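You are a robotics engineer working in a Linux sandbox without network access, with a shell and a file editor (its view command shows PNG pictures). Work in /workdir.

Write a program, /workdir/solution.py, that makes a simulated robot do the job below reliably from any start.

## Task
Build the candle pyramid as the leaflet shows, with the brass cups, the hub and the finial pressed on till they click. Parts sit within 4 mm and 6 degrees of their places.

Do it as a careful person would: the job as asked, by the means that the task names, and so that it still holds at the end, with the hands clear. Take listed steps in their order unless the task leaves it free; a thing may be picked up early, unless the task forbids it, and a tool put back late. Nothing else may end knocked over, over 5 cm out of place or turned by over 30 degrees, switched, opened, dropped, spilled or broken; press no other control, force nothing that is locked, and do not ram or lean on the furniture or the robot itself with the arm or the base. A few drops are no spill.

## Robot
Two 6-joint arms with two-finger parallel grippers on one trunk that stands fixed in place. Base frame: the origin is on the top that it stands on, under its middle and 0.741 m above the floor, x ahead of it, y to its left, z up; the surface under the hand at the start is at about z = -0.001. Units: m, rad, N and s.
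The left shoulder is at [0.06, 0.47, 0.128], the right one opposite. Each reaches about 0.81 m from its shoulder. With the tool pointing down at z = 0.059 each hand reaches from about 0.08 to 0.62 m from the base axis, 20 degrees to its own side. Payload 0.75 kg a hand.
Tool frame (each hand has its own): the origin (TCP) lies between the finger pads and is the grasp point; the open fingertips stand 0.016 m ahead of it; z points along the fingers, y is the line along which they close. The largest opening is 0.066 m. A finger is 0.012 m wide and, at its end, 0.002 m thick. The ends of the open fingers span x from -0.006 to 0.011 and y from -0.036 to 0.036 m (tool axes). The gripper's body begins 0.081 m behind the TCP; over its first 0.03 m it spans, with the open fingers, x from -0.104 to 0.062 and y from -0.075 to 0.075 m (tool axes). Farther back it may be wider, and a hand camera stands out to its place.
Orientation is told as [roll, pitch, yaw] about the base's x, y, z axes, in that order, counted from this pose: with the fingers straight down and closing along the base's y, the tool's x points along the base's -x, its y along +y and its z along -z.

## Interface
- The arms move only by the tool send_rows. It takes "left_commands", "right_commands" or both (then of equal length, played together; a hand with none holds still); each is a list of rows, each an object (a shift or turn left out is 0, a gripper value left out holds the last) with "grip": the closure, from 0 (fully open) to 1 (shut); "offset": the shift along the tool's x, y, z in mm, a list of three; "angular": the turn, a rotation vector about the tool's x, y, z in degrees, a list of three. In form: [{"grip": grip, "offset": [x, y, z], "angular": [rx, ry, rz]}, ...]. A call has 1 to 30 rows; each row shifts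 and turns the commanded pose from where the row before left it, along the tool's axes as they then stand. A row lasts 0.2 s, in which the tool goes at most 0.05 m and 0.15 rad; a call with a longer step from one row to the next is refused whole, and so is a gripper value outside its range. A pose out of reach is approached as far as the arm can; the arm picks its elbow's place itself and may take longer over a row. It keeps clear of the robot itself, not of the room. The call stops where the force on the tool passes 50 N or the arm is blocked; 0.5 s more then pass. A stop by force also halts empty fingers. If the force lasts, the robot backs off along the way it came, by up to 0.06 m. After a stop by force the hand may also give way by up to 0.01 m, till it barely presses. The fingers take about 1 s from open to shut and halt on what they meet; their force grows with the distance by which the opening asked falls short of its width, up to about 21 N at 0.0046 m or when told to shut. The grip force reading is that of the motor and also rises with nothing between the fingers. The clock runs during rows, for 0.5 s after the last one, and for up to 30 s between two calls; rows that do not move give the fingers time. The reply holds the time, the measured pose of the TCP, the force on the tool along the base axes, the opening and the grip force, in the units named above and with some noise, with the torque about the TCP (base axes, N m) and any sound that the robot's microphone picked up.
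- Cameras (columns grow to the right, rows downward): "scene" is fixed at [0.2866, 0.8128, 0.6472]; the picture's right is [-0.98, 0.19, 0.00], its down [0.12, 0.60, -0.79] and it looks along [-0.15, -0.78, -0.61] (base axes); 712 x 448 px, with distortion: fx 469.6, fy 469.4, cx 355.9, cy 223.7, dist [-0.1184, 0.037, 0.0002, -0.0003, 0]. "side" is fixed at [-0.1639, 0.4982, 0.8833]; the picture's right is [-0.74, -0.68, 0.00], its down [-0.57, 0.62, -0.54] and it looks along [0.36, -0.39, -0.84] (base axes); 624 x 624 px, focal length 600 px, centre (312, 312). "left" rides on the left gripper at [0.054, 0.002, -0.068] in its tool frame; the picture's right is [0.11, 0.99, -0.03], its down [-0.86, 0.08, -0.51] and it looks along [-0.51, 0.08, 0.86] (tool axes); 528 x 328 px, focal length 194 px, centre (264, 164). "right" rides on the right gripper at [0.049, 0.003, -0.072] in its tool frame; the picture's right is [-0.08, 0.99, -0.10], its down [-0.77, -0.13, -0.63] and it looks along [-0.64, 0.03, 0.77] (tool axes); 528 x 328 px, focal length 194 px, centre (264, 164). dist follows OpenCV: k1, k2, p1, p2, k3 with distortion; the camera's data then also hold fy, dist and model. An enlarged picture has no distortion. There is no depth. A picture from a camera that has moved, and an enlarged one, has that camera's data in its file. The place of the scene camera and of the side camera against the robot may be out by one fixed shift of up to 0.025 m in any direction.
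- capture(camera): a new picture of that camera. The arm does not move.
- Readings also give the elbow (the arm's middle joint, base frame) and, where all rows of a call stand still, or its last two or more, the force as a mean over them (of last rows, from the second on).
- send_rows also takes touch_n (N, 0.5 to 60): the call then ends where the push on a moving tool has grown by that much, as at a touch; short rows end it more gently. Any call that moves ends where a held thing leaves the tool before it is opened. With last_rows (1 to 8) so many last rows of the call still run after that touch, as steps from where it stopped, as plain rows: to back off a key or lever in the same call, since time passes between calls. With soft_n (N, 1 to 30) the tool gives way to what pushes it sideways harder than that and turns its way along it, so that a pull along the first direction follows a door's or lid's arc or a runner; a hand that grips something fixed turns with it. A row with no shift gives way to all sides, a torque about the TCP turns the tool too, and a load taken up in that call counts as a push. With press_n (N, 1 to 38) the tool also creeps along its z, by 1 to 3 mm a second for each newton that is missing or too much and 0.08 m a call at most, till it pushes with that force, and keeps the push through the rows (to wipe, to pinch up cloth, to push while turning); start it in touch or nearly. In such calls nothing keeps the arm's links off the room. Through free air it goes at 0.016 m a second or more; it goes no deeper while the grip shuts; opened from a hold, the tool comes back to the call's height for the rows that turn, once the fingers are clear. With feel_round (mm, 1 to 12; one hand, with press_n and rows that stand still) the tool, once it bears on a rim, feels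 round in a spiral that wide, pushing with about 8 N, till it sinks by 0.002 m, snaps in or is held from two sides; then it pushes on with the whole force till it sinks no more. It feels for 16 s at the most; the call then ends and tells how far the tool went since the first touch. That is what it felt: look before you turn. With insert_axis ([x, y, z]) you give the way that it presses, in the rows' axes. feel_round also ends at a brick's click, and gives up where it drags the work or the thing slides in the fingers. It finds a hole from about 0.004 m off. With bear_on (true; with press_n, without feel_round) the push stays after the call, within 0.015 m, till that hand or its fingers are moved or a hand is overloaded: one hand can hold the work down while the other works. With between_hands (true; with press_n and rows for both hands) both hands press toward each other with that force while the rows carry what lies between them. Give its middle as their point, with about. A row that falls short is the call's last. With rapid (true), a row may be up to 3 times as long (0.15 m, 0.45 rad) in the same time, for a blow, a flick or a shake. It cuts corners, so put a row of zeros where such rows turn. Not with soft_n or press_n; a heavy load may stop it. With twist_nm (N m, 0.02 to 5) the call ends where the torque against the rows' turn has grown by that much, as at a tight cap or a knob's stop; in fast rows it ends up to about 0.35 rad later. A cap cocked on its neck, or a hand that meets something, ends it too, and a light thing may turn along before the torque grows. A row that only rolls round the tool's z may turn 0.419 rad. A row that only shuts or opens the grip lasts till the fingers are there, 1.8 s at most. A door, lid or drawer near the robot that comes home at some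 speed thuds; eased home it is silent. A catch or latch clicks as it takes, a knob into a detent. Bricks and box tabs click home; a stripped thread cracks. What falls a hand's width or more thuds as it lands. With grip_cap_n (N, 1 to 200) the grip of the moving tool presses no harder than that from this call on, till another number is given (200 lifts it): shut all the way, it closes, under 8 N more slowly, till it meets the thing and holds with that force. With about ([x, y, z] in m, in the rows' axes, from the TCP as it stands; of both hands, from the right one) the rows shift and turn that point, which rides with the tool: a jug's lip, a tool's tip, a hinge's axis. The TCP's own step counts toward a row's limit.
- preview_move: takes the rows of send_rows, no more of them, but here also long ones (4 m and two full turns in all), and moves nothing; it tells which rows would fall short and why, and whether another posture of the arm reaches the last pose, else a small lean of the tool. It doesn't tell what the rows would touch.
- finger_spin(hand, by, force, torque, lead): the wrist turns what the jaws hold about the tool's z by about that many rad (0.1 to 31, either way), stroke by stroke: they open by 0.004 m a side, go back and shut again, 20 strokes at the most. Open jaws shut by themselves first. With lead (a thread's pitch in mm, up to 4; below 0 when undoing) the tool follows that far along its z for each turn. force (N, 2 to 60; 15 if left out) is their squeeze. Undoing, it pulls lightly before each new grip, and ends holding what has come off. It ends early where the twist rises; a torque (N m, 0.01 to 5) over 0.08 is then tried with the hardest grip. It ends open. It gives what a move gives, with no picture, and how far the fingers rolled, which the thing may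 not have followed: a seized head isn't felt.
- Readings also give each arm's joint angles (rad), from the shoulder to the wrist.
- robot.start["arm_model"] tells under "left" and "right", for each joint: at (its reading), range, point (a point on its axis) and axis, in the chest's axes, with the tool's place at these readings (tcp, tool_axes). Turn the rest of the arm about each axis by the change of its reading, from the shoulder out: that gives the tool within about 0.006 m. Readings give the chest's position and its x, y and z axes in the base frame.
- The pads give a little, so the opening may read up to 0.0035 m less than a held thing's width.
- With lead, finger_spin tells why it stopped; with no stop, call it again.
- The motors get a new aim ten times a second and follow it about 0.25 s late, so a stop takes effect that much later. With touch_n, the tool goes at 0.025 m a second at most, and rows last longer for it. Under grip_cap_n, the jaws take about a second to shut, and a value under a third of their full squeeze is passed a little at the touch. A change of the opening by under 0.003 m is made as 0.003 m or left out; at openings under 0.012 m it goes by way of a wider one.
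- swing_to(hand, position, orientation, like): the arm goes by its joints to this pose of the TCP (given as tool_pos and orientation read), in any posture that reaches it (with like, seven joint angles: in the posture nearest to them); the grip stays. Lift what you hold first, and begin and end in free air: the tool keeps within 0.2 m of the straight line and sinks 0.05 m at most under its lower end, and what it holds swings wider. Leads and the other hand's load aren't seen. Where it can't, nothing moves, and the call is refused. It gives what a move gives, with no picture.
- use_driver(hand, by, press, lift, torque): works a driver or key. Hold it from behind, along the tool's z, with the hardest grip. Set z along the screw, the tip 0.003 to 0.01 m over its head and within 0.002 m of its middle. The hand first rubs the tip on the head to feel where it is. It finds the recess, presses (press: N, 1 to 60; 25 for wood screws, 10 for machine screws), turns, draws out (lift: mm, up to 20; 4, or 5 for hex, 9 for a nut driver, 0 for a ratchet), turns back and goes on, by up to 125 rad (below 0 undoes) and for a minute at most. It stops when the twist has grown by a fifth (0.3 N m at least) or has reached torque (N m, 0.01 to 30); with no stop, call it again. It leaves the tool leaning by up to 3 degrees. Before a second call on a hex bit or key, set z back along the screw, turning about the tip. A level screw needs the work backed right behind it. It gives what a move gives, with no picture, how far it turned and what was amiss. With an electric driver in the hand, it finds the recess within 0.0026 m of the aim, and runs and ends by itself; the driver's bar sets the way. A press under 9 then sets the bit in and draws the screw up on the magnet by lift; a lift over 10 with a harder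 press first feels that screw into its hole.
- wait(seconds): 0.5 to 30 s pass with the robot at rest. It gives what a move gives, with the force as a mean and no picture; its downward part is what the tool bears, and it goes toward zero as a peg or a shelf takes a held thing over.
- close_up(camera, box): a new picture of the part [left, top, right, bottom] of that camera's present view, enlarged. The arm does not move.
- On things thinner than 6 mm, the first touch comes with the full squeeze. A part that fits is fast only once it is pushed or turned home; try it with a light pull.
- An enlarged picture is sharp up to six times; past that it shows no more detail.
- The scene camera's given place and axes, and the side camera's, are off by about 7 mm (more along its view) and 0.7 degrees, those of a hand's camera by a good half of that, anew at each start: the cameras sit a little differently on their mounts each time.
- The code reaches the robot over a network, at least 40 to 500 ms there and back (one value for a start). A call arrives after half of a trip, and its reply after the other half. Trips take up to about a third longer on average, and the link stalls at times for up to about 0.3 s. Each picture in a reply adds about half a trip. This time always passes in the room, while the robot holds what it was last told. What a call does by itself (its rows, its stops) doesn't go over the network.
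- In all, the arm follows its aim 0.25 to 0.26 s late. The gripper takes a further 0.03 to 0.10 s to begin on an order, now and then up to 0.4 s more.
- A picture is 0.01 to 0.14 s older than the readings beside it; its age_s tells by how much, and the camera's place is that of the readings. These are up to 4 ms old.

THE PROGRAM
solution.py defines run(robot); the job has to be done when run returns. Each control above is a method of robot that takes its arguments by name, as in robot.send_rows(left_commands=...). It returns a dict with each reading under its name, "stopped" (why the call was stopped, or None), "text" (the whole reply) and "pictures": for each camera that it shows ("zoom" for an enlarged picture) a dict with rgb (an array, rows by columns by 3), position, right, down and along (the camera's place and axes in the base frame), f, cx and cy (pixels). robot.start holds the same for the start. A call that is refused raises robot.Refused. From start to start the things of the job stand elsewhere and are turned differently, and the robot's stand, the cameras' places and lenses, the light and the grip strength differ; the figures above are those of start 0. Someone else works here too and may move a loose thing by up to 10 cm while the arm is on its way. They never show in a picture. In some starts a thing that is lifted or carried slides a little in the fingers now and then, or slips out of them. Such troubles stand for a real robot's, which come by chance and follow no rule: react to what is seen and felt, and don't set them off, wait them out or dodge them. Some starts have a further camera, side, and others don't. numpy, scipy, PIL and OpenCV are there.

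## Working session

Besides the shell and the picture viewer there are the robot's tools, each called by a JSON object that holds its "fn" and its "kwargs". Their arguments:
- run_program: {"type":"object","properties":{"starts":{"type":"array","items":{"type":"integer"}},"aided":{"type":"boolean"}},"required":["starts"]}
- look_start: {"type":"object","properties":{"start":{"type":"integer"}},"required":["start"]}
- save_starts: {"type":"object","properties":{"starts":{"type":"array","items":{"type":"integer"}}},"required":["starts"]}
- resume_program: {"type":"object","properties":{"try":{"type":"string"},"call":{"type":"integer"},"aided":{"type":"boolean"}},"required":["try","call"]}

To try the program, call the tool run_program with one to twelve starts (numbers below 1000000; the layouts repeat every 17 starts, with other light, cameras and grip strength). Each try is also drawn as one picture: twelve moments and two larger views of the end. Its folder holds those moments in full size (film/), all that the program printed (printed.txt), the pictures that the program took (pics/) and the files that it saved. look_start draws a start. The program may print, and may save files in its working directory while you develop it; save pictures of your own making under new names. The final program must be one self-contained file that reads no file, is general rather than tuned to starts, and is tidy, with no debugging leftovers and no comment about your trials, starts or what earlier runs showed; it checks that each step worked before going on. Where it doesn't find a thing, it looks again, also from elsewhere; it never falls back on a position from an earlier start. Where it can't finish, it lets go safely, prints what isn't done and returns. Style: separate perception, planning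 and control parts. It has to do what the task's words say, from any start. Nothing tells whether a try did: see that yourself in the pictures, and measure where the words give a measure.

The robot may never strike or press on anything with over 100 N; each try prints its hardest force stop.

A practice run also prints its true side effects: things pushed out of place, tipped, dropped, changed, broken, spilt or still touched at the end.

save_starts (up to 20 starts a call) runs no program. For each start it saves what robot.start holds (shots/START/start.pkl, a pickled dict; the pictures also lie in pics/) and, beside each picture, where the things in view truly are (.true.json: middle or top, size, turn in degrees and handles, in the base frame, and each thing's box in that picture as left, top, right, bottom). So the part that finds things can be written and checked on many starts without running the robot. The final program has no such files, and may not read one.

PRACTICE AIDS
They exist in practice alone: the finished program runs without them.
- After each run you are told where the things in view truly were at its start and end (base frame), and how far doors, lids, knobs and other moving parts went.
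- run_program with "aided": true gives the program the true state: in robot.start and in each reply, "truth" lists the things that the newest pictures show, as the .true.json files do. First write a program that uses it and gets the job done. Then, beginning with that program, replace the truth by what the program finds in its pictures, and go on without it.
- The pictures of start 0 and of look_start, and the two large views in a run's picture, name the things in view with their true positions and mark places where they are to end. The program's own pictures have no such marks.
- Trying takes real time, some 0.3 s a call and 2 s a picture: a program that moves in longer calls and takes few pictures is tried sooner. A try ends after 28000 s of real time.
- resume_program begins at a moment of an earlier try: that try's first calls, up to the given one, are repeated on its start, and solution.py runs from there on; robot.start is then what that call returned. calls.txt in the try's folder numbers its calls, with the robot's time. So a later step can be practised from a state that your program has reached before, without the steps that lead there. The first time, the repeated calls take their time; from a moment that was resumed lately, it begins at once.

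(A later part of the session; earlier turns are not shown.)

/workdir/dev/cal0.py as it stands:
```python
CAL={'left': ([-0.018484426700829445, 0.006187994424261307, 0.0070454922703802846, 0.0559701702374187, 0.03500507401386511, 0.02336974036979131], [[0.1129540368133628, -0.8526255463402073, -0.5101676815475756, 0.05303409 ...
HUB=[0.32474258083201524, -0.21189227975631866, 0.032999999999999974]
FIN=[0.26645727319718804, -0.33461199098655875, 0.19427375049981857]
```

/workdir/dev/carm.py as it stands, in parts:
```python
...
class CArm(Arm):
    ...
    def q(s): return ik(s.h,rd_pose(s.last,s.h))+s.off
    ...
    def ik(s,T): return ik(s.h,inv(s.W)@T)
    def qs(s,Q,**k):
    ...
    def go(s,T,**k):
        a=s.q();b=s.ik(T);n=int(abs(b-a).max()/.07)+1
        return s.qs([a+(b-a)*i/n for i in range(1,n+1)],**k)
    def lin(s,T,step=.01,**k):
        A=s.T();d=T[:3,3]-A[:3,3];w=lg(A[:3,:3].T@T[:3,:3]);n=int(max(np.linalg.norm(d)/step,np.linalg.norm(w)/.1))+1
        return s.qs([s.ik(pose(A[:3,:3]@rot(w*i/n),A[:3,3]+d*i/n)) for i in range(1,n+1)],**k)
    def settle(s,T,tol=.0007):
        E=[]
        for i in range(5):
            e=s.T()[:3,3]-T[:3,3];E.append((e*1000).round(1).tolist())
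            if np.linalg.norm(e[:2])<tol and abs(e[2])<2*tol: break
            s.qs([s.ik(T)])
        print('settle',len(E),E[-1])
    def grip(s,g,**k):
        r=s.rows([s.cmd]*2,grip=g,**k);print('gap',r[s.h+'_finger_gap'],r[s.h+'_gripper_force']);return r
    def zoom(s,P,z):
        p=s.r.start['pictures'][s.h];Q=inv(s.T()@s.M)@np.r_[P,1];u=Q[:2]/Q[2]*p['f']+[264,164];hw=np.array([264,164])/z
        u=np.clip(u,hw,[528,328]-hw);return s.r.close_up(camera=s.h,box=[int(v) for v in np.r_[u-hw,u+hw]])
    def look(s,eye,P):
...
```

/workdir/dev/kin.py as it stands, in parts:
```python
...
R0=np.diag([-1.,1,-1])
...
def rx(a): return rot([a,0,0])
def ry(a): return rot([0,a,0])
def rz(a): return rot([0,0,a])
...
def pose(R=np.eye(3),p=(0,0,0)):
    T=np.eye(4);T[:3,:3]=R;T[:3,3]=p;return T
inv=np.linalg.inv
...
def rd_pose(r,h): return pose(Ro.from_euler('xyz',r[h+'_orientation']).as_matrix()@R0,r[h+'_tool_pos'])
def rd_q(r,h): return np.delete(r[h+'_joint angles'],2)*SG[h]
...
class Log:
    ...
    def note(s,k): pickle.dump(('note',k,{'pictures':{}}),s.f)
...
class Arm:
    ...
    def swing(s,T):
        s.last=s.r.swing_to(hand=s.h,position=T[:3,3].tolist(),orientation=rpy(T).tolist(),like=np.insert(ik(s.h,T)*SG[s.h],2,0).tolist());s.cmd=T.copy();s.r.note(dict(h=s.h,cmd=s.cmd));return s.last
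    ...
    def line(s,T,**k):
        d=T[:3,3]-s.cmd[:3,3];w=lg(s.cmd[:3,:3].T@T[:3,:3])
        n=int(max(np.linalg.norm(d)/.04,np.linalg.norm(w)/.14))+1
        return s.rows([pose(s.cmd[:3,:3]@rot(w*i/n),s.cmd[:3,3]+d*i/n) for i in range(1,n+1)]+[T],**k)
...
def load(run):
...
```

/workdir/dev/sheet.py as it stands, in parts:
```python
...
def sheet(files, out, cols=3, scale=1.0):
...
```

```bash
cd /workdir
cd dev && cat > prof.py <<'E'
# rectify a picture along a part's axis given two pixel points (bottom, top) and its nominal length
import cv2,numpy as np,sys
def prof(f,b,t,length,half,s,pad=3):
    im=cv2.imread(f);b=np.array(b,float);t=np.array(t,float);a=(t-b)/length;n=np.array([-a[1],a[0]])
    W=int(2*half*s);H=int((length+2*pad)*s)
    X,Y=np.meshgrid((np.arange(W)+.5)/s-half,length+pad-(np.arange(H)+.5)/s)
    P=b+X[...,None]*n+Y[...,None]*a
    o=cv2.remap(im,P.astype('f4'),None,cv2.INTER_CUBIC);o=(255*(o/255.)**.7).astype('u1')
    st=1 if s>=20 else 2 if s>=10 else 5
    g=o.copy()
    for z in range(0,int(length)+pad,st):
        y=int((length+pad-z)*s);cv2.line(g,(0,y),(W,y),(255,255,0),1)
        if z%(5 if st!=2 else 4)==0:cv2.putText(o,str(z),(0,y+4),0,.45,(255,255,255),1);cv2.putText(g,str(z),(0,y+4),0,.45,(255,255,255),1)
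    for x in range(-(int(half)//st)*st,int(half)+1,st):
        u=int((x+half)*s);cv2.line(g,(u,0),(u,H),(255,255,0) if x%(5*st) else (255,0,255),1)
    return cv2.addWeighted(o,.72,g,.28,0)
E
python3 -c "
from prof import *;import sheet,json
P='../runs/010_start0/pics/'
sheet.sheet([prof(P+'029_zoom.png',(352,238),(312,62),27,19,26),cv2.resize(cv2.imread(P+'031_zoom.png')[40:260,220:450],None,fx=3.8,fy=3.8,interpolation=cv2.INTER_CUBIC)],'../view/a.png',2)
for s in range(17):
  import glob
  T=json.load(open(glob.glob(f'../shots/{s}/pics/*scene.true.json')[0]))
  T=T if isinstance(T,list) else T['things']
  d={}
  for t in T: d[t['name'].rstrip('0123456789 _')]=t['size']
  print(s,d)
"
```

```text
0 {'pyramid base': [0.203, 0.203, 0.062], 'turntable': [0.081, 0.081, 0.14], 'turned pillar': [0.015, 0.015, 0.134], 'cross beam': [0.141, 0.021, 0.012], 'slim red candle': [0.014, 0.014, 0.073], 'wooden vane': [0.094, 0.037, 0.029], 'brass candle cup': [0.029, 0.029, 0.026]}
1 {'pyramid base': [0.22, 0.22, 0.067], 'turntable': [0.088, 0.088, 0.152], 'turned pillar': [0.017, 0.017, 0.146], 'cross beam': [0.153, 0.023, 0.013], 'slim red candle': [0.015, 0.015, 0.079], 'wooden vane': [0.102, 0.04, 0.031], 'brass candle cup': [0.032, 0.032, 0.028]}
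2 {'pyramid base': [0.224, 0.224, 0.068], 'turntable': [0.09, 0.09, 0.155], 'turned pillar': [0.017, 0.017, 0.148], 'cross beam': [0.156, 0.023, 0.013], 'slim red candle': [0.015, 0.015, 0.08], 'wooden vane': [0.104, 0.041, 0.032], 'brass candle cup': [0.032, 0.032, 0.029]}
3 {'pyramid base': [0.202, 0.202, 0.062], 'turntable': [0.081, 0.081, 0.14], 'turned pillar': [0.015, 0.015, 0.134], 'cross beam': [0.14, 0.021, 0.012], 'slim red candle': [0.013, 0.013, 0.072], 'wooden vane': [0.093, 0.037, 0.029], 'brass candle cup': [0.029, 0.029, 0.026]}
4 {'pyramid base': [0.194, 0.194, 0.059], 'turntable': [0.078, 0.078, 0.134], 'turned pillar': [0.015, 0.015, 0.128], 'cross beam': [0.135, 0.02, 0.011], 'slim red candle': [0.013, 0.013, 0.069], 'wooden vane': [0.09, 0.035, 0.027], 'brass candle cup': [0.028, 0.028, 0.025]}
5 {'pyramid base': [0.222, 0.222, 0.068], 'turntable': [0.089, 0.089, 0.153], 'turned pillar': [0.017, 0.017, 0.147], 'cross beam': [0.154, 0.023, 0.013], 'slim red candle': [0.015, 0.015, 0.079], 'wooden vane': [0.102, 0.04, 0.031], 'brass candle cup': [0.032, 0.032, 0.029]}
6 {'pyramid base': [0.213, 0.213, 0.065], 'turntable': [0.085, 0.085, 0.147], 'turned pillar': [0.016, 0.016, 0.141], 'cross beam': [0.148, 0.022, 0.012], 'slim red candle': [0.014, 0.014, 0.076], 'wooden vane': [0.098, 0.039, 0.03], 'brass candle cup': [0.03, 0.03, 0.027]}
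7 {'pyramid base': [0.209, 0.209, 0.064], 'turntable': [0.084, 0.084, 0.144], 'turned pillar': [0.016, 0.016, 0.138], 'cross beam': [0.145, 0.022, 0.012], 'slim red candle': [0.014, 0.014, 0.075], 'wooden vane': [0.096, 0.038, 0.03], 'brass candle cup': [0.03, 0.03, 0.027]}
8 {'pyramid base': [0.207, 0.207, 0.063], 'turntable': [0.083, 0.083, 0.143], 'turned pillar': [0.016, 0.016, 0.137], 'cross beam': [0.144, 0.022, 0.012], 'slim red candle': [0.014, 0.014, 0.074], 'wooden vane': [0.096, 0.038, 0.029], 'brass candle cup': [0.03, 0.03, 0.027]}
9 {'pyramid base': [0.195, 0.195, 0.059], 'turntable': [0.078, 0.078, 0.135], 'turned pillar': [0.015, 0.015, 0.129], 'cross beam': [0.136, 0.02, 0.011], 'slim red candle': [0.013, 0.013, 0.07], 'wooden vane': [0.09, 0.035, 0.028], 'brass candle cup': [0.028, 0.028, 0.025]}
10 {'pyramid base': [0.207, 0.207, 0.063], 'turntable': [0.083, 0.083, 0.143], 'turned pillar': [0.016, 0.016, 0.137], 'cross beam': [0.144, 0.022, 0.012], 'slim red candle': [0.014, 0.014, 0.074], 'wooden vane': [0.096, 0.038, 0.029], 'brass candle cup': [0.03, 0.03, 0.027]}
11 {'pyramid base': [0.214, 0.214, 0.065], 'turntable': [0.086, 0.086, 0.148], 'turned pillar': [0.016, 0.016, 0.142], 'cross beam': [0.149, 0.022, 0.012], 'slim red candle': [0.014, 0.014, 0.077], 'wooden vane': [0.099, 0.039, 0.03], 'brass candle cup': [0.031, 0.031, 0.028]}
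12 {'pyramid base': [0.208, 0.208, 0.064], 'turntable': [0.083, 0.083, 0.144], 'turned pillar': [0.016, 0.016, 0.138], 'cross beam': [0.145, 0.022, 0.012], 'slim red candle': [0.014, 0.014, 0.075], 'wooden vane': [0.096, 0.038, 0.03], 'brass candle cup': [0.03, 0.03, 0.027]}
13 {'pyramid base': [0.199, 0.199, 0.061], 'turntable': [0.08, 0.08, 0.138], 'turned pillar': [0.015, 0.015, 0.132], 'cross beam': [0.139, 0.021, 0.011], 'slim red candle': [0.013, 0.013, 0.071], 'wooden vane': [0.092, 0.036, 0.028], 'brass candle cup': [0.028, 0.028, 0.026]}
14 {'pyramid base': [0.202, 0.202, 0.062], 'turntable': [0.081, 0.081, 0.14], 'turned pillar': [0.015, 0.015, 0.134], 'cross beam': [0.14, 0.021, 0.012], 'slim red candle': [0.013, 0.013, 0.072], 'wooden vane': [0.093, 0.037, 0.029], 'brass candle cup': [0.029, 0.029, 0.026]}
15 {'pyramid base': [0.199, 0.199, 0.061], 'turntable': [0.079, 0.079, 0.137], 'turned pillar': [0.015, 0.015, 0.131], 'cross beam': [0.138, 0.021, 0.011], 'slim red candle': [0.013, 0.013, 0.071], 'wooden vane': [0.092, 0.036, 0.028], 'brass candle cup': [0.028, 0.028, 0.026]}
16 {'pyramid base': [0.222, 0.222, 0.068], 'turntable': [0.089, 0.089, 0.153], 'turned pillar': [0.017, 0.017, 0.147], 'cross beam': [0.154, 0.023, 0.013], 'slim red candle': [0.015, 0.015, 0.08], 'wooden vane': [0.103, 0.04, 0.031], 'brass candle cup': [0.032, 0.032, 0.029]}
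```

View /workdir/view/a.png

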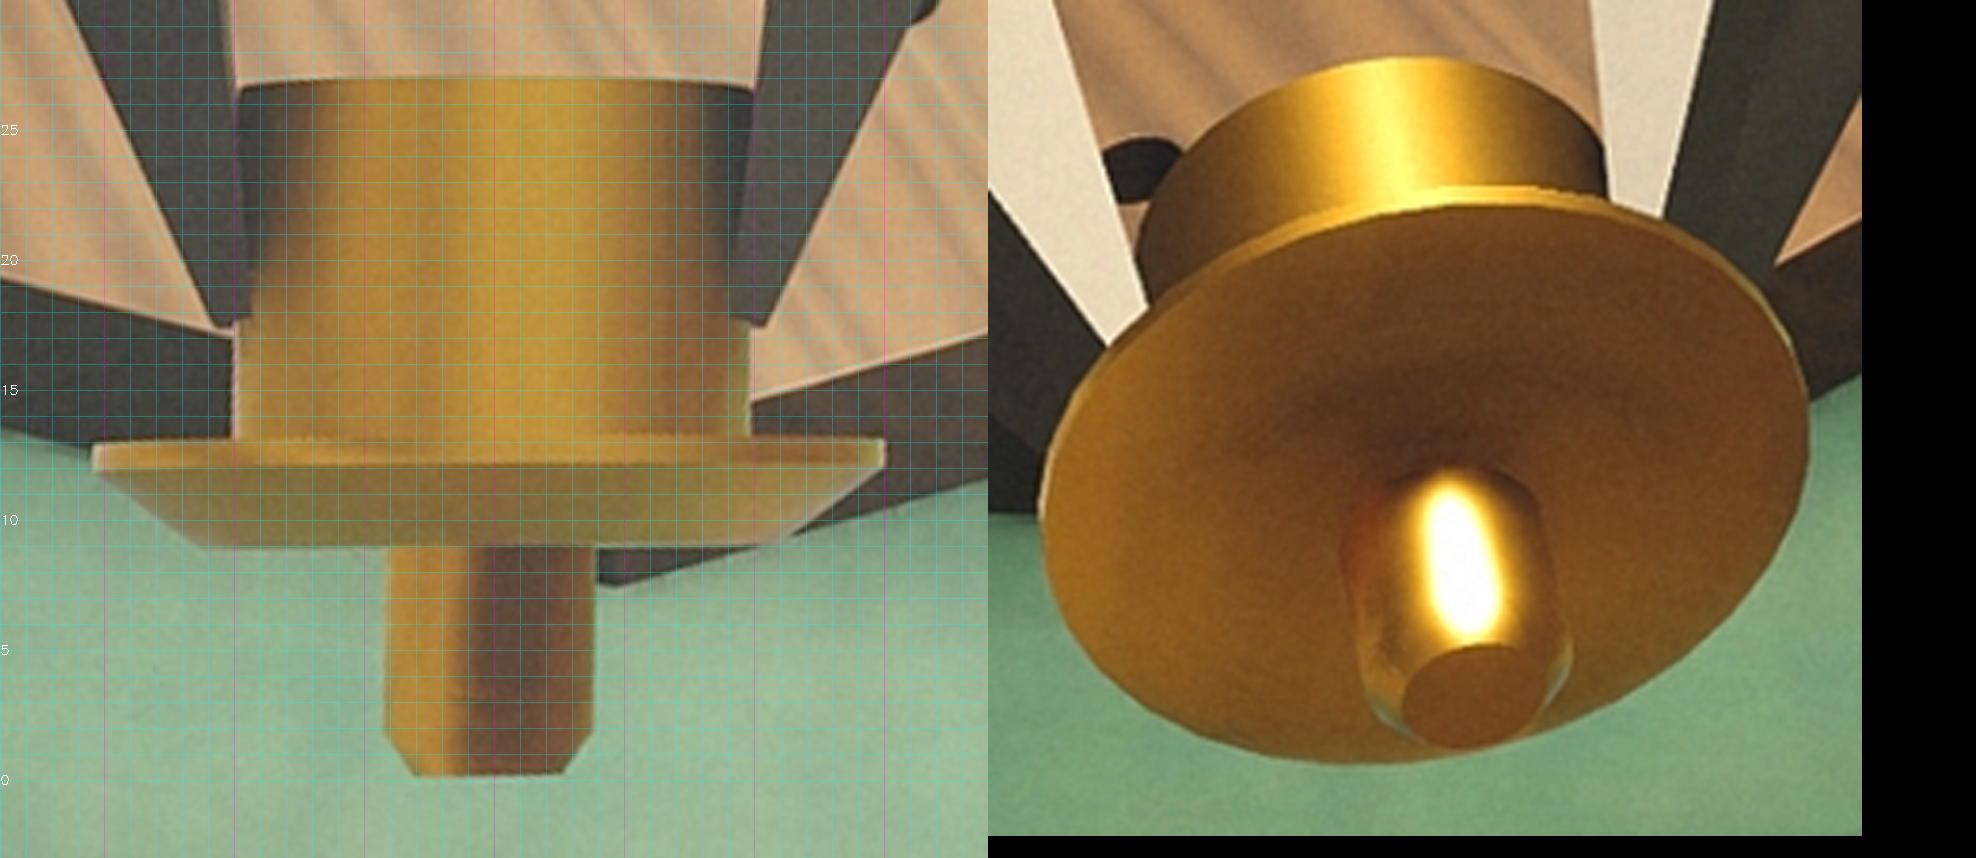

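```bash
cd /workdir/dev && python3 -c "
from prof import *;import sheet,json
P='../runs/010_start0/pics/'
A=[prof(P+'069_zoom.png',(380,313),(324,59),75.5,12,14),prof(P+'104_zoom.png',(390,331),(333,57),139,14,7.8),prof(P+'152_zoom.png',(399,379),(333,130),145,50,7.4),prof(P+'259_zoom.png',(273,198),(256,50),48,14,20)]
h=max(a.shape[0] for a in A);cv2.imwrite('../view/a.png',np.hstack([np.pad(a,((0,h-a.shape[0]),(0,4),(0,0))) for a in A]))
"
```

```text
(no output)
```

View /workdir/view/a.png

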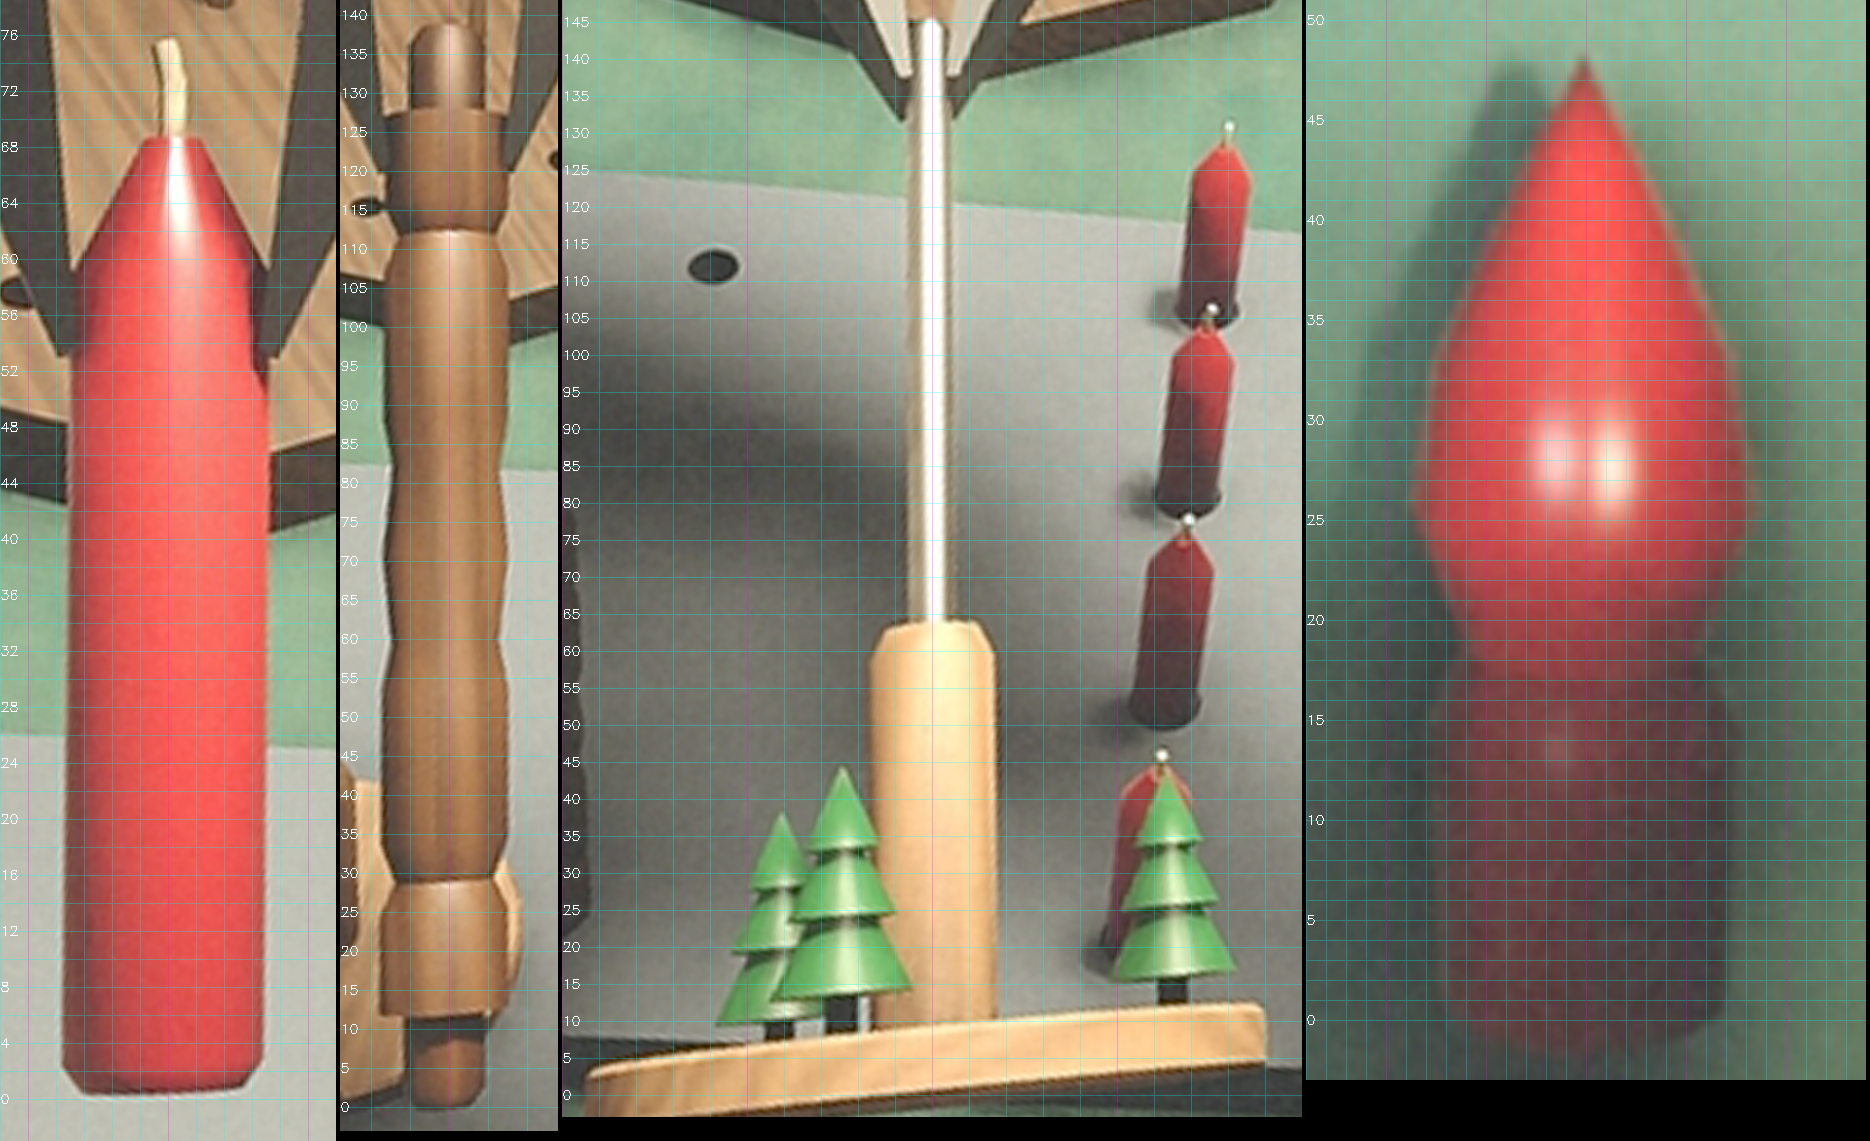

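```bash
cd /workdir/dev && python3 -c "
import json,glob,numpy as np
for s in range(17):
  T=json.load(open(glob.glob(f'../shots/{s}/pics/*scene.true.json')[0]))
  T=T if isinstance(T,list) else T['things']
  if s==0:
    for t in T: print({k:v for k,v in t.items() if k not in('box','size')})
  b=T[0];c=np.array(b['centre'][:2])
  sc=json.load(open(glob.glob(f'../shots/{s}/pics/*scene.json')[0]));sd=glob.glob(f'../shots/{s}/pics/*side.json')
  print(s,c,b['yaw'],'dL %.3f dR %.3f'%(np.linalg.norm(c-[.06,.47]),np.linalg.norm(c-[.06,-.47])),np.round(sc['position'],2),round(sc['f']),np.round(json.load(open(sd[0]))['position'],2) if sd else None)
" | cut -c1-250
```

```text
{'name': 'pyramid base', 'centre': [0.394, 0.059, 0.03], 'yaw': 122.0, 'tilt': 0, 'foot_top_z': [-0.001, 0.061]}
{'name': 'turntable', 'centre': [0.38, 0.367, 0.087], 'yaw': 88.0, 'tilt': 0, 'foot_top_z': [0.017, 0.157]}
{'name': 'turned pillar', 'centre': [0.408, 0.422, 0.072], 'yaw': -36.0, 'tilt': 0, 'foot_top_z': [0.005, 0.139]}
{'name': 'turned pillar', 'centre': [0.417, 0.254, 0.072], 'yaw': 3.0, 'tilt': 0, 'foot_top_z': [0.005, 0.139]}
{'name': 'cross beam', 'centre': [0.207, -0.161, 0.005], 'yaw': 85.0, 'tilt': 0, 'foot_top_z': [-0.001, 0.011]}
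{'name': 'slim red candle', 'centre': [0.297, 0.416, 0.04], 'yaw': 99.0, 'tilt': 0, 'foot_top_z': [0.004, 0.077]}
{'name': 'slim red candle', 'centre': [0.3, 0.36, 0.04], 'yaw': 123.0, 'tilt': 0, 'foot_top_z': [0.004, 0.077]}
{'name': 'slim red candle', 'centre': [0.303, 0.304, 0.04], 'yaw': -135.0, 'tilt': 0, 'foot_top_z': [0.004, 0.077]}
{'name': 'slim red candle', 'centre': [0.306, 0.248, 0.04], 'yaw': -129.0, 'tilt': 0, 'foot_top_z': [0.004, 0.077]}
{'name': 'wooden vane', 'centre': [0.394, -0.13, 0.035], 'yaw': 91.0, 'tilt': 4, 'foot_top_z': [0.017, 0.052]}
{'name': 'wooden vane', 'centre': [0.397, -0.25, 0.035], 'yaw': -89.0, 'tilt': 4, 'foot_top_z': [0.017, 0.052]}
{'name': 'wooden vane', 'centre': [0.445, -0.129, 0.035], 'yaw': 91.0, 'tilt': 4, 'foot_top_z': [0.017, 0.052]}
{'name': 'wooden vane', 'centre': [0.448, -0.248, 0.035], 'yaw': -89.0, 'tilt': 4, 'foot_top_z': [0.017, 0.052]}
{'name': 'wooden vane', 'centre': [0.497, -0.128, 0.035], 'yaw': 91.0, 'tilt': 4, 'foot_top_z': [0.017, 0.052]}
{'name': 'wooden vane', 'centre': [0.499, -0.247, 0.035], 'yaw': -89.0, 'tilt': 4, 'foot_top_z': [0.017, 0.052]}
{'name': 'brass candle cup', 'centre': [0.237, 0.413, 0.021], 'yaw': -44.0, 'tilt': 0, 'foot_top_z': [0.008, 0.034]}
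0 [0.394 0.059] 122.0 dL 0.530 dR 0.626 [0.29 0.81 0.65] 470 [-0.16  0.5   0.88]
1 [0.333 0.013] -97.0 dL 0.532 dR 0.555 [0.46 0.75 0.63] 528 [0.04 0.33 1.01]
2 [0.288 0.028] -100.0 dL 0.497 dR 0.548 [-0.09 -0.86  1.04] 581 [-0.01  0.03  1.06]
3 [0.268 0.   ] -93.0 dL 0.514 dR 0.514 [-0.49 -0.5   1.14] 547 [-0.04  0.6   0.88]
4 [0.371 0.094] -70.0 dL 0.488 dR 0.644 [-0.27  0.86  1.  ] 570 [0.5  1.25 1.29]
5 [0.297 0.053] -88.0 dL 0.480 dR 0.574 [-0.5  -1.16  1.08] 575 [0.38 1.4  1.08]
6 [0.386 0.055] -76.0 dL 0.528 dR 0.618 [0.48 0.79 0.61] 501 [-0.09 -0.04  1.01]
7 [0.287 0.011] -114.0 dL 0.512 dR 0.532 [-0.7  -0.56  0.85] 558 [-1.32 -0.99  1.35]
8 [ 0.356 -0.033] -91.0 dL 0.584 dR 0.528 [-0.27 -0.43  0.86] 562 [-0.27  1.01  1.42]
9 [0.329 0.044] -103.0 dL 0.504 dR 0.580 [-0.28 -0.53  0.6 ] 491 [-0.19  0.86  1.  ]
10 [0.405 0.039] 75.0 dL 0.552 dR 0.615 [-0.27 -0.41  0.75] 494 [-0.17  1.01  1.43]
11 [0.317 0.024] -84.0 dL 0.515 dR 0.557 [0.69 0.98 0.81] 564 [-0.44  0.76  0.94]
12 [ 0.36  -0.004] 49.0 dL 0.561 dR 0.554 [-0.53 -0.48  1.06] 542 [-0.5   1.05  1.25]
13 [0.242 0.026] -166.0 dL 0.480 dR 0.528 [ 0.05 -0.58  0.87] 581 [-0.18  0.13  1.02]
14 [0.245 0.039] -98.0 dL 0.469 dR 0.542 [-0.57 -0.65  0.88] 558 [0.53 0.95 1.45]
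15 [0.37  0.036] -109.0 dL 0.533 dR 0.593 [-0.53 -1.08  1.17] 558 [0.45 1.19 1.33]
16 [0.228 0.04 ] 104.0 dL 0.462 dR 0.537 [-0.64  0.98  1.24] 564 [-0.31 -1.02  1.35]
```

```bash
cd /workdir/dev && cat > exp6.py <<'E'
def run(robot):
    robot=Log(robot)
    A={h:CArm(robot,h,*CAL[h]) for h in('left','right')};L,Rr=A['left'],A['right']
    def home(a): a.go(pose(R0,[0.3,.4 if a is L else -.4,.28]));a.swing(a.cmd)
    for h,sg in(('right',-1),('left',1)):
        A[h].swing(pose(R0,[0.3,sg*0.4,0.28]))
    def view(a,eye,P,z,tag):
        T=a.look(np.array(eye),np.array(P))
        if T is None: print('no view',tag);return
        robot.note(dict(tag=tag,h=a.h));a.go(T);a.zoom(np.array(P),z)
    for eye in([.40,-.2,.3],[.25,-.2,.26],[.42,-.4,.26],[.40,-.04,.26],[.28,-.36,.27]): view(Rr,eye,[.42,-.19,.03],1.7,'rtray')
    for eye in([.2,-.16,.27],[.2,-.3,.26],[.34,-.2,.26]): view(Rr,eye,[.207,-.161,.005],3,'beam')
    for eye in([.3,-.2,.26],[.15,-.2,.25]): view(Rr,eye,HUB,6,'hub')
    home(Rr)
    for eye in([.33,.33,.3],[.2,.2,.27],[.35,.5,.28]): view(L,eye,[.33,.33,.03],1.5,'ltray')
    view(L,[.25,.15,.3],[.6,.08,.1],1.2,'leaflet');view(L,[.45,.45,.28],[.6,.08,.1],1.2,'leaflet')
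    home(L)
    def show(a,b,name,G,below,z,g0=.3,lift=.28,dx=0,cz=.26,dist=.2):
        sg=1 if a.h=='left' else -1;print(name)
        a.go(pose(G[:3,:3],[G[0,3],G[1,3],.26]),grip=0);a.swing(a.cmd);a.lin(pose(p=[0,0,.05])@G)
        a.grip(g0);a.settle(pose(p=[0,0,.04])@G);a.lin(G,.005);a.settle(G,.001)
        a.grip(1)
        a.lin(pose(p=[0,0,.05])@G,.005);a.lin(pose(G[:3,:3],[G[0,3],G[1,3],lift]),.03)
        robot.note(dict(tag=name+' show',h=b.h))
        c=np.array([.25,sg*.13,cz]);S=pose(rz(-sg*np.pi/2)@R0,c)@pose(p=[-dx,0,-below]);a.go(S)
        b.go(b.look(c+[0,-sg*dist,0.0],c))
        for Rm in(np.eye(3),rz(sg*np.pi/2),rz(sg*2.4),rx(-sg*.8)@rz(sg*1.2),rx(-sg*.7)):
            T=pose(p=c)@pose(Rm)@pose(p=-c)@S;q=a.ik(T)
            if q is None or abs(q[5])>2.95 or q[4]>2.15: print('skip');continue
            a.go(T);b.zoom((a.T()@[dx,0,below,1])[:3],z)
        home(b)
        a.go(pose(G[:3,:3],[G[0,3],G[1,3],lift]))
        if a.last[a.h+'_finger_gap']<.002: return
        a.lin(pose(p=[0,0,.02])@G);a.settle(pose(p=[0,0,.018])@G);r=a.lin(G,.003,touch_n=8)
        a.grip(g0);a.lin(pose(G[:3,:3],[G[0,3],G[1,3],.26]))
    show(Rr,L,'hub',pose(R0,[HUB[0]+.0025,HUB[1],.037]),.012,4,0)
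    show(Rr,L,'vane',pose(rz(np.radians(91))@R0,[.3945,-.160,.054]),.017,3.3,.5,dx=-.03)
    show(Rr,L,'finial',pose(rz(FIN[2])@R0,[FIN[0]+.01,FIN[1]+.002,.0185]),.012,6,.3)
    home(Rr)
    show(L,Rr,'turntable',pose(rz(-.6)@R0,[.382,.3655,.16]),.12,2.5,.6,.33,cz=.22)
    # stiffness
    L.grip(1)
    for P,Rm in(([.17,.06],R0),([.17,.06],rz(-1.3)@ry(-.55)@R0),([.17,.06],rz(.27)@ry(.5)@R0),([.25,.56],R0)):
        G=pose(Rm,[*P,-.001])@pose(p=[0,0,-.016]);L.go(pose(p=[0,0,.25])@G);L.lin(pose(p=[0,0,.01])@G,.02);L.settle(pose(p=[0,0,.008])@G)
        robot.note(dict(tag='press',h='left'))
        for dz in(.004,0,-.003,-.006,-.009,-.012,-.016,-.02,-.025,-.03):
            r=L.qs([L.ik(pose(p=[0,0,dz])@G)]*3);print(dz,((L.T()-G)[:3,3]*1000).round(1),r.get('left_mean force'),((ik('left',L.cmd)+L.off-L.q())*1000).round(0))
            if r['stopped'] or np.linalg.norm(r['left_contact_force'])>22: break
        L.lin(pose(p=[0,0,.25])@G,.02)
    # cup click
    G=pose(R0,[.2395,.413,.039]);a=L
    a.go(pose(G[:3,:3],[G[0,3],G[1,3],.26]),grip=.3);a.swing(a.cmd);a.lin(pose(p=[0,0,.05])@G);a.settle(pose(p=[0,0,.04])@G);a.lin(G,.005);a.settle(G,.0007);a.grip(1);a.lin(pose(p=[0,0,.22])@G)
    k=.2029/210;H=np.array([.394,.059,0])+rz(np.radians(122))@[56.2*k,56.2*k,0];G=pose(R0,[H[0]+.0025,H[1],.037])
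    a.go(pose(p=[0,0,.22])@G);a.lin(pose(p=[0,0,.016])@G);a.settle(pose(p=[0,0,.015])@G,.0005);a.zoom(H+[0,0,.02],3)
    for dz in(.012,.009,.006,.003,0,-.003,-.006,-.009,-.012,-.016,-.02,-.025):
        r=L.qs([L.ik(pose(p=[0,0,dz])@G)]*3);print(dz,((L.T()-G)[:3,3]*1000).round(1),r.get('left_mean force'),{k:v for k,v in r.items() if not k.startswith(('left','right','chest','text','pictures'))})
        if r['stopped'] or np.linalg.norm(r['left_contact_force'])>28: break
    a.zoom(H+[0,0,.02],3);L.qs([L.ik(G)]*2);a.grip(.3);a.lin(pose(p=[0,0,.06])@G);a.zoom(H+[0,0,.02],3)
E
cat kin.py carm.py cal0.py exp6.py > ../solution.py
```

```text
(no output)
```

{"fn": "run_program", "kwargs": {"starts": [0]}}

```text
start 0: the program ran to its end; ended at 645 s after 282 calls; force stops 0; side effects: none; picture: runs/011_start0/film.png
truly, at the start (base frame, m): pyramid base middle [0.394, 0.059, 0.03], turned 122.0 degrees; turntable middle [0.38, 0.367, 0.087], turned 88.0 degrees; turned pillar middle [0.408, 0.422, 0.072], turned -36.0 degrees; turned pillar middle [0.417, 0.254, 0.072], turned 3.0 degrees; cross beam middle [0.207, -0.161, 0.005], turned 85.0 degrees; slim red candle middle [0.297, 0.416, 0.04], turned 99.0 degrees; slim red candle middle [0.3, 0.36, 0.04], turned 123.0 degrees; slim red candle middle [0.303, 0.304, 0.04], turned -135.0 degrees; slim red candle middle [0.306, 0.248, 0.04], turned -129.0 degrees; wooden vane middle [0.394, -0.13, 0.035], turned 91.0 degrees; wooden vane middle [0.397, -0.25, 0.035], turned -89.0 degrees; wooden vane middle [0.445, -0.129, 0.035], turned 91.0 degrees; wooden vane middle [0.448, -0.248, 0.035], turned -89.0 degrees; wooden vane middle [0.497, -0.128, 0.035], turned 91.0 degrees; wooden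 vane middle [0.499, -0.247, 0.035], turned -89.0 degrees; brass candle cup middle [0.237, 0.413, 0.021], turned -44.0 degrees
truly, at the end (base frame, m): pyramid base middle [0.395, 0.058, 0.03], turned 123.0 degrees; turntable middle [0.345, 0.397, 0.087], turned 83.0 degrees; turned pillar middle [0.408, 0.422, 0.072], turned -36.0 degrees; turned pillar middle [0.417, 0.254, 0.072], turned 3.0 degrees; cross beam middle [0.207, -0.161, 0.005], turned 85.0 degrees; slim red candle middle [0.297, 0.416, 0.04], turned 99.0 degrees; slim red candle middle [0.3, 0.36, 0.04], turned 123.0 degrees; slim red candle middle [0.303, 0.304, 0.04], turned -135.0 degrees; slim red candle middle [0.306, 0.248, 0.04], turned -129.0 degrees; wooden vane middle [0.395, -0.129, 0.037], turned 91.0 degrees; wooden vane middle [0.397, -0.249, 0.035], turned -89.0 degrees; wooden vane middle [0.446, -0.129, 0.035], turned 91.0 degrees; wooden vane middle [0.448, -0.248, 0.035], turned -89.0 degrees; wooden vane middle [0.497, -0.128, 0.035], turned 91.0 degrees; wooden vane middle [0.499, -0.247, 0.035], turned -89.0 degrees; brass candle cup middle [0.238, 0.413, 0.021], turned -44.0 degrees
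17.   3.]
-0.009 [ 1.7 -3.6  2.3] None [ -1.  -1.   4.  -4. -16.   2.]
-0.012 [ 0.9 -3.  -1.3] None [  0.  -1.   1.  -2. -14.   4.]
-0.016 [ 0.9 -3.  -1.4] None [  0.   8.   3.  -2. -24.   4.]
-0.02 [ 0.9 -3.  -1.5] None [ -0.  15.   6.  -2. -34.   1.]
-0.025 [ 0.7 -3.1 -1.5] None [ -0.  26.   8.  -1. -45.   1.]
settle 5 [1.3, -0.2, 4.6]
0.004 [ 1.8 -0.2 10.5] None [ -1.   1.  -1. -23. -25.  16.]
0 [ 1.1 -1.7  8.6] None [ -1.   5.  -0.  -0. -21.   1.]
-0.003 [ 1.9 -1.7  6.1] None [ -1.   6.  -2. -30. -17.  33.]
-0.006 [ 2.3 -2.1  3.6] None [ -1.   7.  -2. -41. -15.  37.]
-0.009 [ 2.6 -3.3  3.5] None [ -2.  13.  -1. -35. -16.  36.]
-0.012 [ 2.8 -3.3  3.5] None [ -4.  22.   1.  -7. -26.   6.]
-0.016 [ 2.7 -3.1  3.3] None [ -4.  34.  -4.  -3. -24.   3.]
settle 5 [0.5, -2.3, 6.9]
0.004 [ 0.7 -2.1 13.3] None [ 2. -2. -2. -6. -9. 11.]
0 [ 1.  -2.8  9.7] None [ 3. -1.  1. -9. -9. 11.]
-0.003 [ 1.2 -3.1  7.2] None [ 2. -0. -0. -5. -8. 12.]
-0.006 [ 1.8 -1.8  4. ] None [  1.   0.  -0. -11. -11.  10.]
-0.009 [ 1.5 -1.5  0.7] None [  1.   1.  -4. -10.  -9.  11.]
-0.012 [ 1.3 -1.6  0. ] None [ -1.   5.  -2.  -7. -16.  10.]
-0.016 [ 1.2 -1.8  0. ] None [ -1.  13.  -0.  -7. -24.  13.]
-0.02 [ 1.2 -1.7 -0.1] None [ -4.  21.  -1.  -4. -31.  10.]
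-0.025 [ 1.2 -1.7 -0.2] None [ -5.  32.  -1.  -2. -40.  12.]
settle 5 [-1.5, -1.5, 2.8]
0.004 [-0.3 -0.8  8.6] None [ -3.   9.  -2.   9. -24.  -5.]
0 [1.1 0.4 5.7] None [ -3.  13.  -0.   5. -20.  -2.]
-0.003 [-0.1  0.1  2.1] None [ -3.  13.  -3.   3. -22.  -3.]
-0.006 [ 0.4  0.2 -0.4] None [ -2.  12.   1.   3. -26.  -3.]
-0.009 [ 1.2  0.9 -0.6] None [ -3.  22.   5.   3. -35.  -5.]
-0.012 [ 1.2  1.  -0.9] None [ -5.  33.   8.   6. -47.  -7.]
settle 3 [0.4, 0.5, 0.6]
settle 5 [18.2, -5.7, 14.4]
gap 0.0 15.7
settle 5 [-0.1, 0.2, 0.3]
0.012 [ 0.6 -1.2 15. ] None {'stopped': None, 't': 622.2}
0.009 [ 1.6 -1.  13.9] None {'stopped': None, 't': 623.7}
0.006 [ 1.5 -1.5 11.2] None {'stopped': None, 't': 625.2}
0.003 [ 0.3 -0.5  7.8] None {'stopped': None, 't': 626.6}
0 [ 0.9 -0.9  4.5] None {'stopped': None, 't': 628.1}
-0.003 [ 0.3 -0.3  2.5] None {'stopped': None, 't': 629.6}
-0.006 [ 0.6 -0.6 -0.5] None {'stopped': None, 't': 631.0}
-0.009 [ 0.9 -1.1 -4.6] None {'stopped': None, 't': 632.5}
-0.012 [ 0.6 -0.5 -5.9] None {'stopped': None, 't': 633.9}
-0.016 [ 0.9 -1.6 -6. ] None {'stopped': None, 't': 635.4}
-0.02 [ 1.  -1.6 -6.1] None {'stopped': None, 't': 636.8}
-0.025 [ 2.3 -4.1 -6.1] None {'stopped': None, 't': 638.3}
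gap 0.0466 0.1
```

```bash
cd /workdir/dev && head -70 ../runs/011_start0/printed.txt | cut -c1-120; python3 -c "
import kin,numpy as np
L=kin.load('../runs/011_start0')
last=None
for i,(n,k,r) in enumerate(L):
    if 'left_tool_pos' in r: last=(n,k,r)
    if n=='note' and 'tag' in k: print(i,k['tag'])
    for c,p in r['pictures'].items():print('   ',p['file'][-12:],end='')
    if n=='note' and 'cmd' in k:
        h=k['h'];T=kin.rd_pose(last[2],h);D=kin.inv(k['cmd'])@T
        e=np.linalg.norm(D[:3,3])*1000
        if e>22 or last[2]['stopped']:
            print(i,last[0],h,len(last[1].get(h+'_commands',[])),round(e,1),kin.ik(h,k['cmd']),kin.rd_q(last[2],h),last[2]['stopped'])
" | cut -c1-260 | head -70
```

```text
no view beam
no view hub
hub
gap 0.066 0.1
settle 2 [-0.3, -0.3, -0.3]
settle 1 [-0.3, -0.3, 0.5]
gap 0.0507 20.9
settle 4 [0.5, 0.1, 0.1]
STOP stopped in row 7 (right hand): the force on the tool changed by as much as was asked; the commanded pose now lies o
gap 0.066 0.0
vane
gap 0.033 0.0
settle 3 [-0.1, -0.2, 1.2]
settle 1 [0.7, 0.2, 1.9]
gap 0.0088 21.4
settle 5 [-0.3, -0.1, -0.1]
gap 0.0326 0.0
finial
gap 0.0466 0.0
settle 5 [-0.5, 0.3, 0.9]
settle 5 [0.1, -1.5, 0.5]
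gap 0.0146 20.9
settle 5 [0.2, 0.2, -0.5]
STOP stopped in row 6 (right hand): the force on the tool changed by as much as was asked; the commanded pose now lies o
gap 0.0459 0.1
turntable
gap 0.0258 0.0
settle 5 [1.0, -0.1, 0.4]
settle 2 [-0.4, 0.1, -0.0]
gap 0.0048 20.2
settle 4 [-0.7, -0.1, 0.5]
STOP stopped in row 5 (left hand): the force on the tool changed by as much as was asked; the commanded pose now lies on
gap 0.0269 0.1
gap 0.0 16.8
settle 5 [0.7, 0.6, 5.5]
0.004 [ 0.2 -0.8 12.9] None [  0.  -4.  -1.  -1. -19.   0.]
0 [ 0.7 -1.9 10.9] None [ -0.   1.  -0.  -1. -17.  -0.]
-0.003 [ 1.7 -3.2  7.3] None [ -1.  -1.   1.  -3. -10.   1.]
-0.006 [ 0.8 -2.5  4.4] None [ -0.  -1.   1.  -1. -17.   3.]
-0.009 [ 1.7 -3.6  2.3] None [ -1.  -1.   4.  -4. -16.   2.]
-0.012 [ 0.9 -3.  -1.3] None [  0.  -1.   1.  -2. -14.   4.]
-0.016 [ 0.9 -3.  -1.4] None [  0.   8.   3.  -2. -24.   4.]
-0.02 [ 0.9 -3.  -1.5] None [ -0.  15.   6.  -2. -34.   1.]
-0.025 [ 0.7 -3.1 -1.5] None [ -0.  26.   8.  -1. -45.   1.]
settle 5 [1.3, -0.2, 4.6]
0.004 [ 1.8 -0.2 10.5] None [ -1.   1.  -1. -23. -25.  16.]
0 [ 1.1 -1.7  8.6] None [ -1.   5.  -0.  -0. -21.   1.]
-0.003 [ 1.9 -1.7  6.1] None [ -1.   6.  -2. -30. -17.  33.]
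-0.006 [ 2.3 -2.1  3.6] None [ -1.   7.  -2. -41. -15.  37.]
-0.009 [ 2.6 -3.3  3.5] None [ -2.  13.  -1. -35. -16.  36.]
-0.012 [ 2.8 -3.3  3.5] None [ -4.  22.   1.  -7. -26.   6.]
-0.016 [ 2.7 -3.1  3.3] None [ -4.  34.  -4.  -3. -24.   3.]
settle 5 [0.5, -2.3, 6.9]
0.004 [ 0.7 -2.1 13.3] None [ 2. -2. -2. -6. -9. 11.]
0 [ 1.  -2.8  9.7] None [ 3. -1.  1. -9. -9. 11.]
-0.003 [ 1.2 -3.1  7.2] None [ 2. -0. -0. -5. -8. 12.]
-0.006 [ 1.8 -1.8  4. ] None [  1.   0.  -0. -11. -11.  10.]
-0.009 [ 1.5 -1.5  0.7] None [  1.   1.  -4. -10.  -9.  11.]
-0.012 [ 1.3 -1.6  0. ] None [ -1.   5.  -2.  -7. -16.  10.]
-0.016 [ 1.2 -1.8  0. ] None [ -1.  13.  -0.  -7. -24.  13.]
-0.02 [ 1.2 -1.7 -0.1] None [ -4.  21.  -1.  -4. -31.  10.]
-0.025 [ 1.2 -1.7 -0.2] None [ -5.  32.  -1.  -2. -40.  12.]
settle 5 [-1.5, -1.5, 2.8]
0.004 [-0.3 -0.8  8.6] None [ -3.   9.  -2.   9. -24.  -5.]
0 [1.1 0.4 5.7] None [ -3.  13.  -0.   5. -20.  -2.]
-0.003 [-0.1  0.1  2.1] None [ -3.  13.  -3.   3. -22.  -3.]
-0.006 [ 0.4  0.2 -0.4] None [ -2.  12.   1.   3. -26.  -3.]
-0.009 [ 1.2  0.9 -0.6] None [ -3.  22.   5.   3. -35.  -5.]
-0.012 [ 1.2  1.  -0.9] None [ -5.  33.   8.   6. -47.  -7.]
settle 3 [0.4, 0.5, 0.6]
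    00_scene.png    00_right.png    000_left.png    000_side.png5 rtray
    005_zoom.png9 rtray
    007_zoom.png13 rtray
    011_zoom.png18 rtray
    015_zoom.png23 rtray
    020_zoom.png28 beam
    023_zoom.png32 beam
    025_zoom.png36 hub
    030_zoom.png45 ltray
    035_zoom.png49 ltray
    038_zoom.png53 ltray
    042_zoom.png58 leaflet
    046_zoom.png63 leaflet
    050_zoom.png90 hub show
    070_zoom.png    072_zoom.png    075_zoom.png    077_zoom.png    080_zoom.png125 send_rows right 7 0.0 [0.7631 0.2122 1.9459 0.0095 0.9819 0.7208] [0.763 0.213 1.946 0.009 0.983 0.721] stopped in row 7 (right hand): the force on the tool changed by as much 
150 vane show
    109_zoom.png    111_zoom.png    113_zoom.png    116_zoom.png    118_zoom.png226 finial show
    155_zoom.png    157_zoom.png    159_zoom.png    161_zoom.png    164_zoom.png263 send_rows right 6 0.0 [ 0.5578 -0.0521  2.3973  0.0097  0.8014  0.322 ] [ 0.559 -0.052  2.396  0.01   0.803  0.321] stopped in row 6 (right hand): the force on the tool changed
300 turntable show
    198_zoom.png    200_zoom.png    202_zoom.png    205_zoom.png    207_zoom.png335 send_rows left 7 0.0 [-0.2922 -0.0769  1.8417 -0.0612  1.3348  0.2682] [-0.291 -0.077  1.84  -0.061  1.337  0.269] stopped in row 5 (left hand): the force on the tool changed b
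356 press
391 press
422 press
457 press
483 send_rows left 9 25.1 [-0.2882 -0.3627  2.6181 -0.0682  0.8487 -0.322 ] [-0.284 -0.401  2.583 -0.068  0.834 -0.314] None
485 send_rows left 1 25.7 [-0.2906 -0.3626  2.618  -0.0677  0.8528 -0.3257] [-0.284 -0.401  2.585 -0.068  0.831 -0.314] None
487 send_rows left 1 25.7 [-0.2904 -0.3627  2.618  -0.068   0.8528 -0.3254] [-0.284 -0.401  2.587 -0.068  0.831 -0.314] None
489 send_rows left 1 25.5 [-0.2904 -0.3627  2.618  -0.068   0.8528 -0.3254] [-0.284 -0.401  2.587 -0.068  0.831 -0.314] None
491 send_rows left 1 25.5 [-0.2907 -0.3628  2.6181 -0.0677  0.8527 -0.3259] [-0.286 -0.401  2.587 -0.068  0.831 -0.314] None
493 send_rows left 1 25.1 [-0.2875 -0.3627  2.6181 -0.068   0.8526 -0.3255] [-0.29  -0.401  2.587 -0.061  0.831 -0.326] None
495 send_rows left 2 25.1 [-0.2875 -0.3627  2.6181 -0.068   0.8526 -0.3255] [-0.288 -0.4    2.587 -0.065  0.831 -0.321] None
    307_zoom.png    321_zoom.png541 send_rows left 7 22.6 [-0.9737  0.3822  1.3937 -0.0674  1.2679 -1.0144] [-0.974  0.417  1.41  -0.066  1.271 -1.016] None
    325_zoom.png
```

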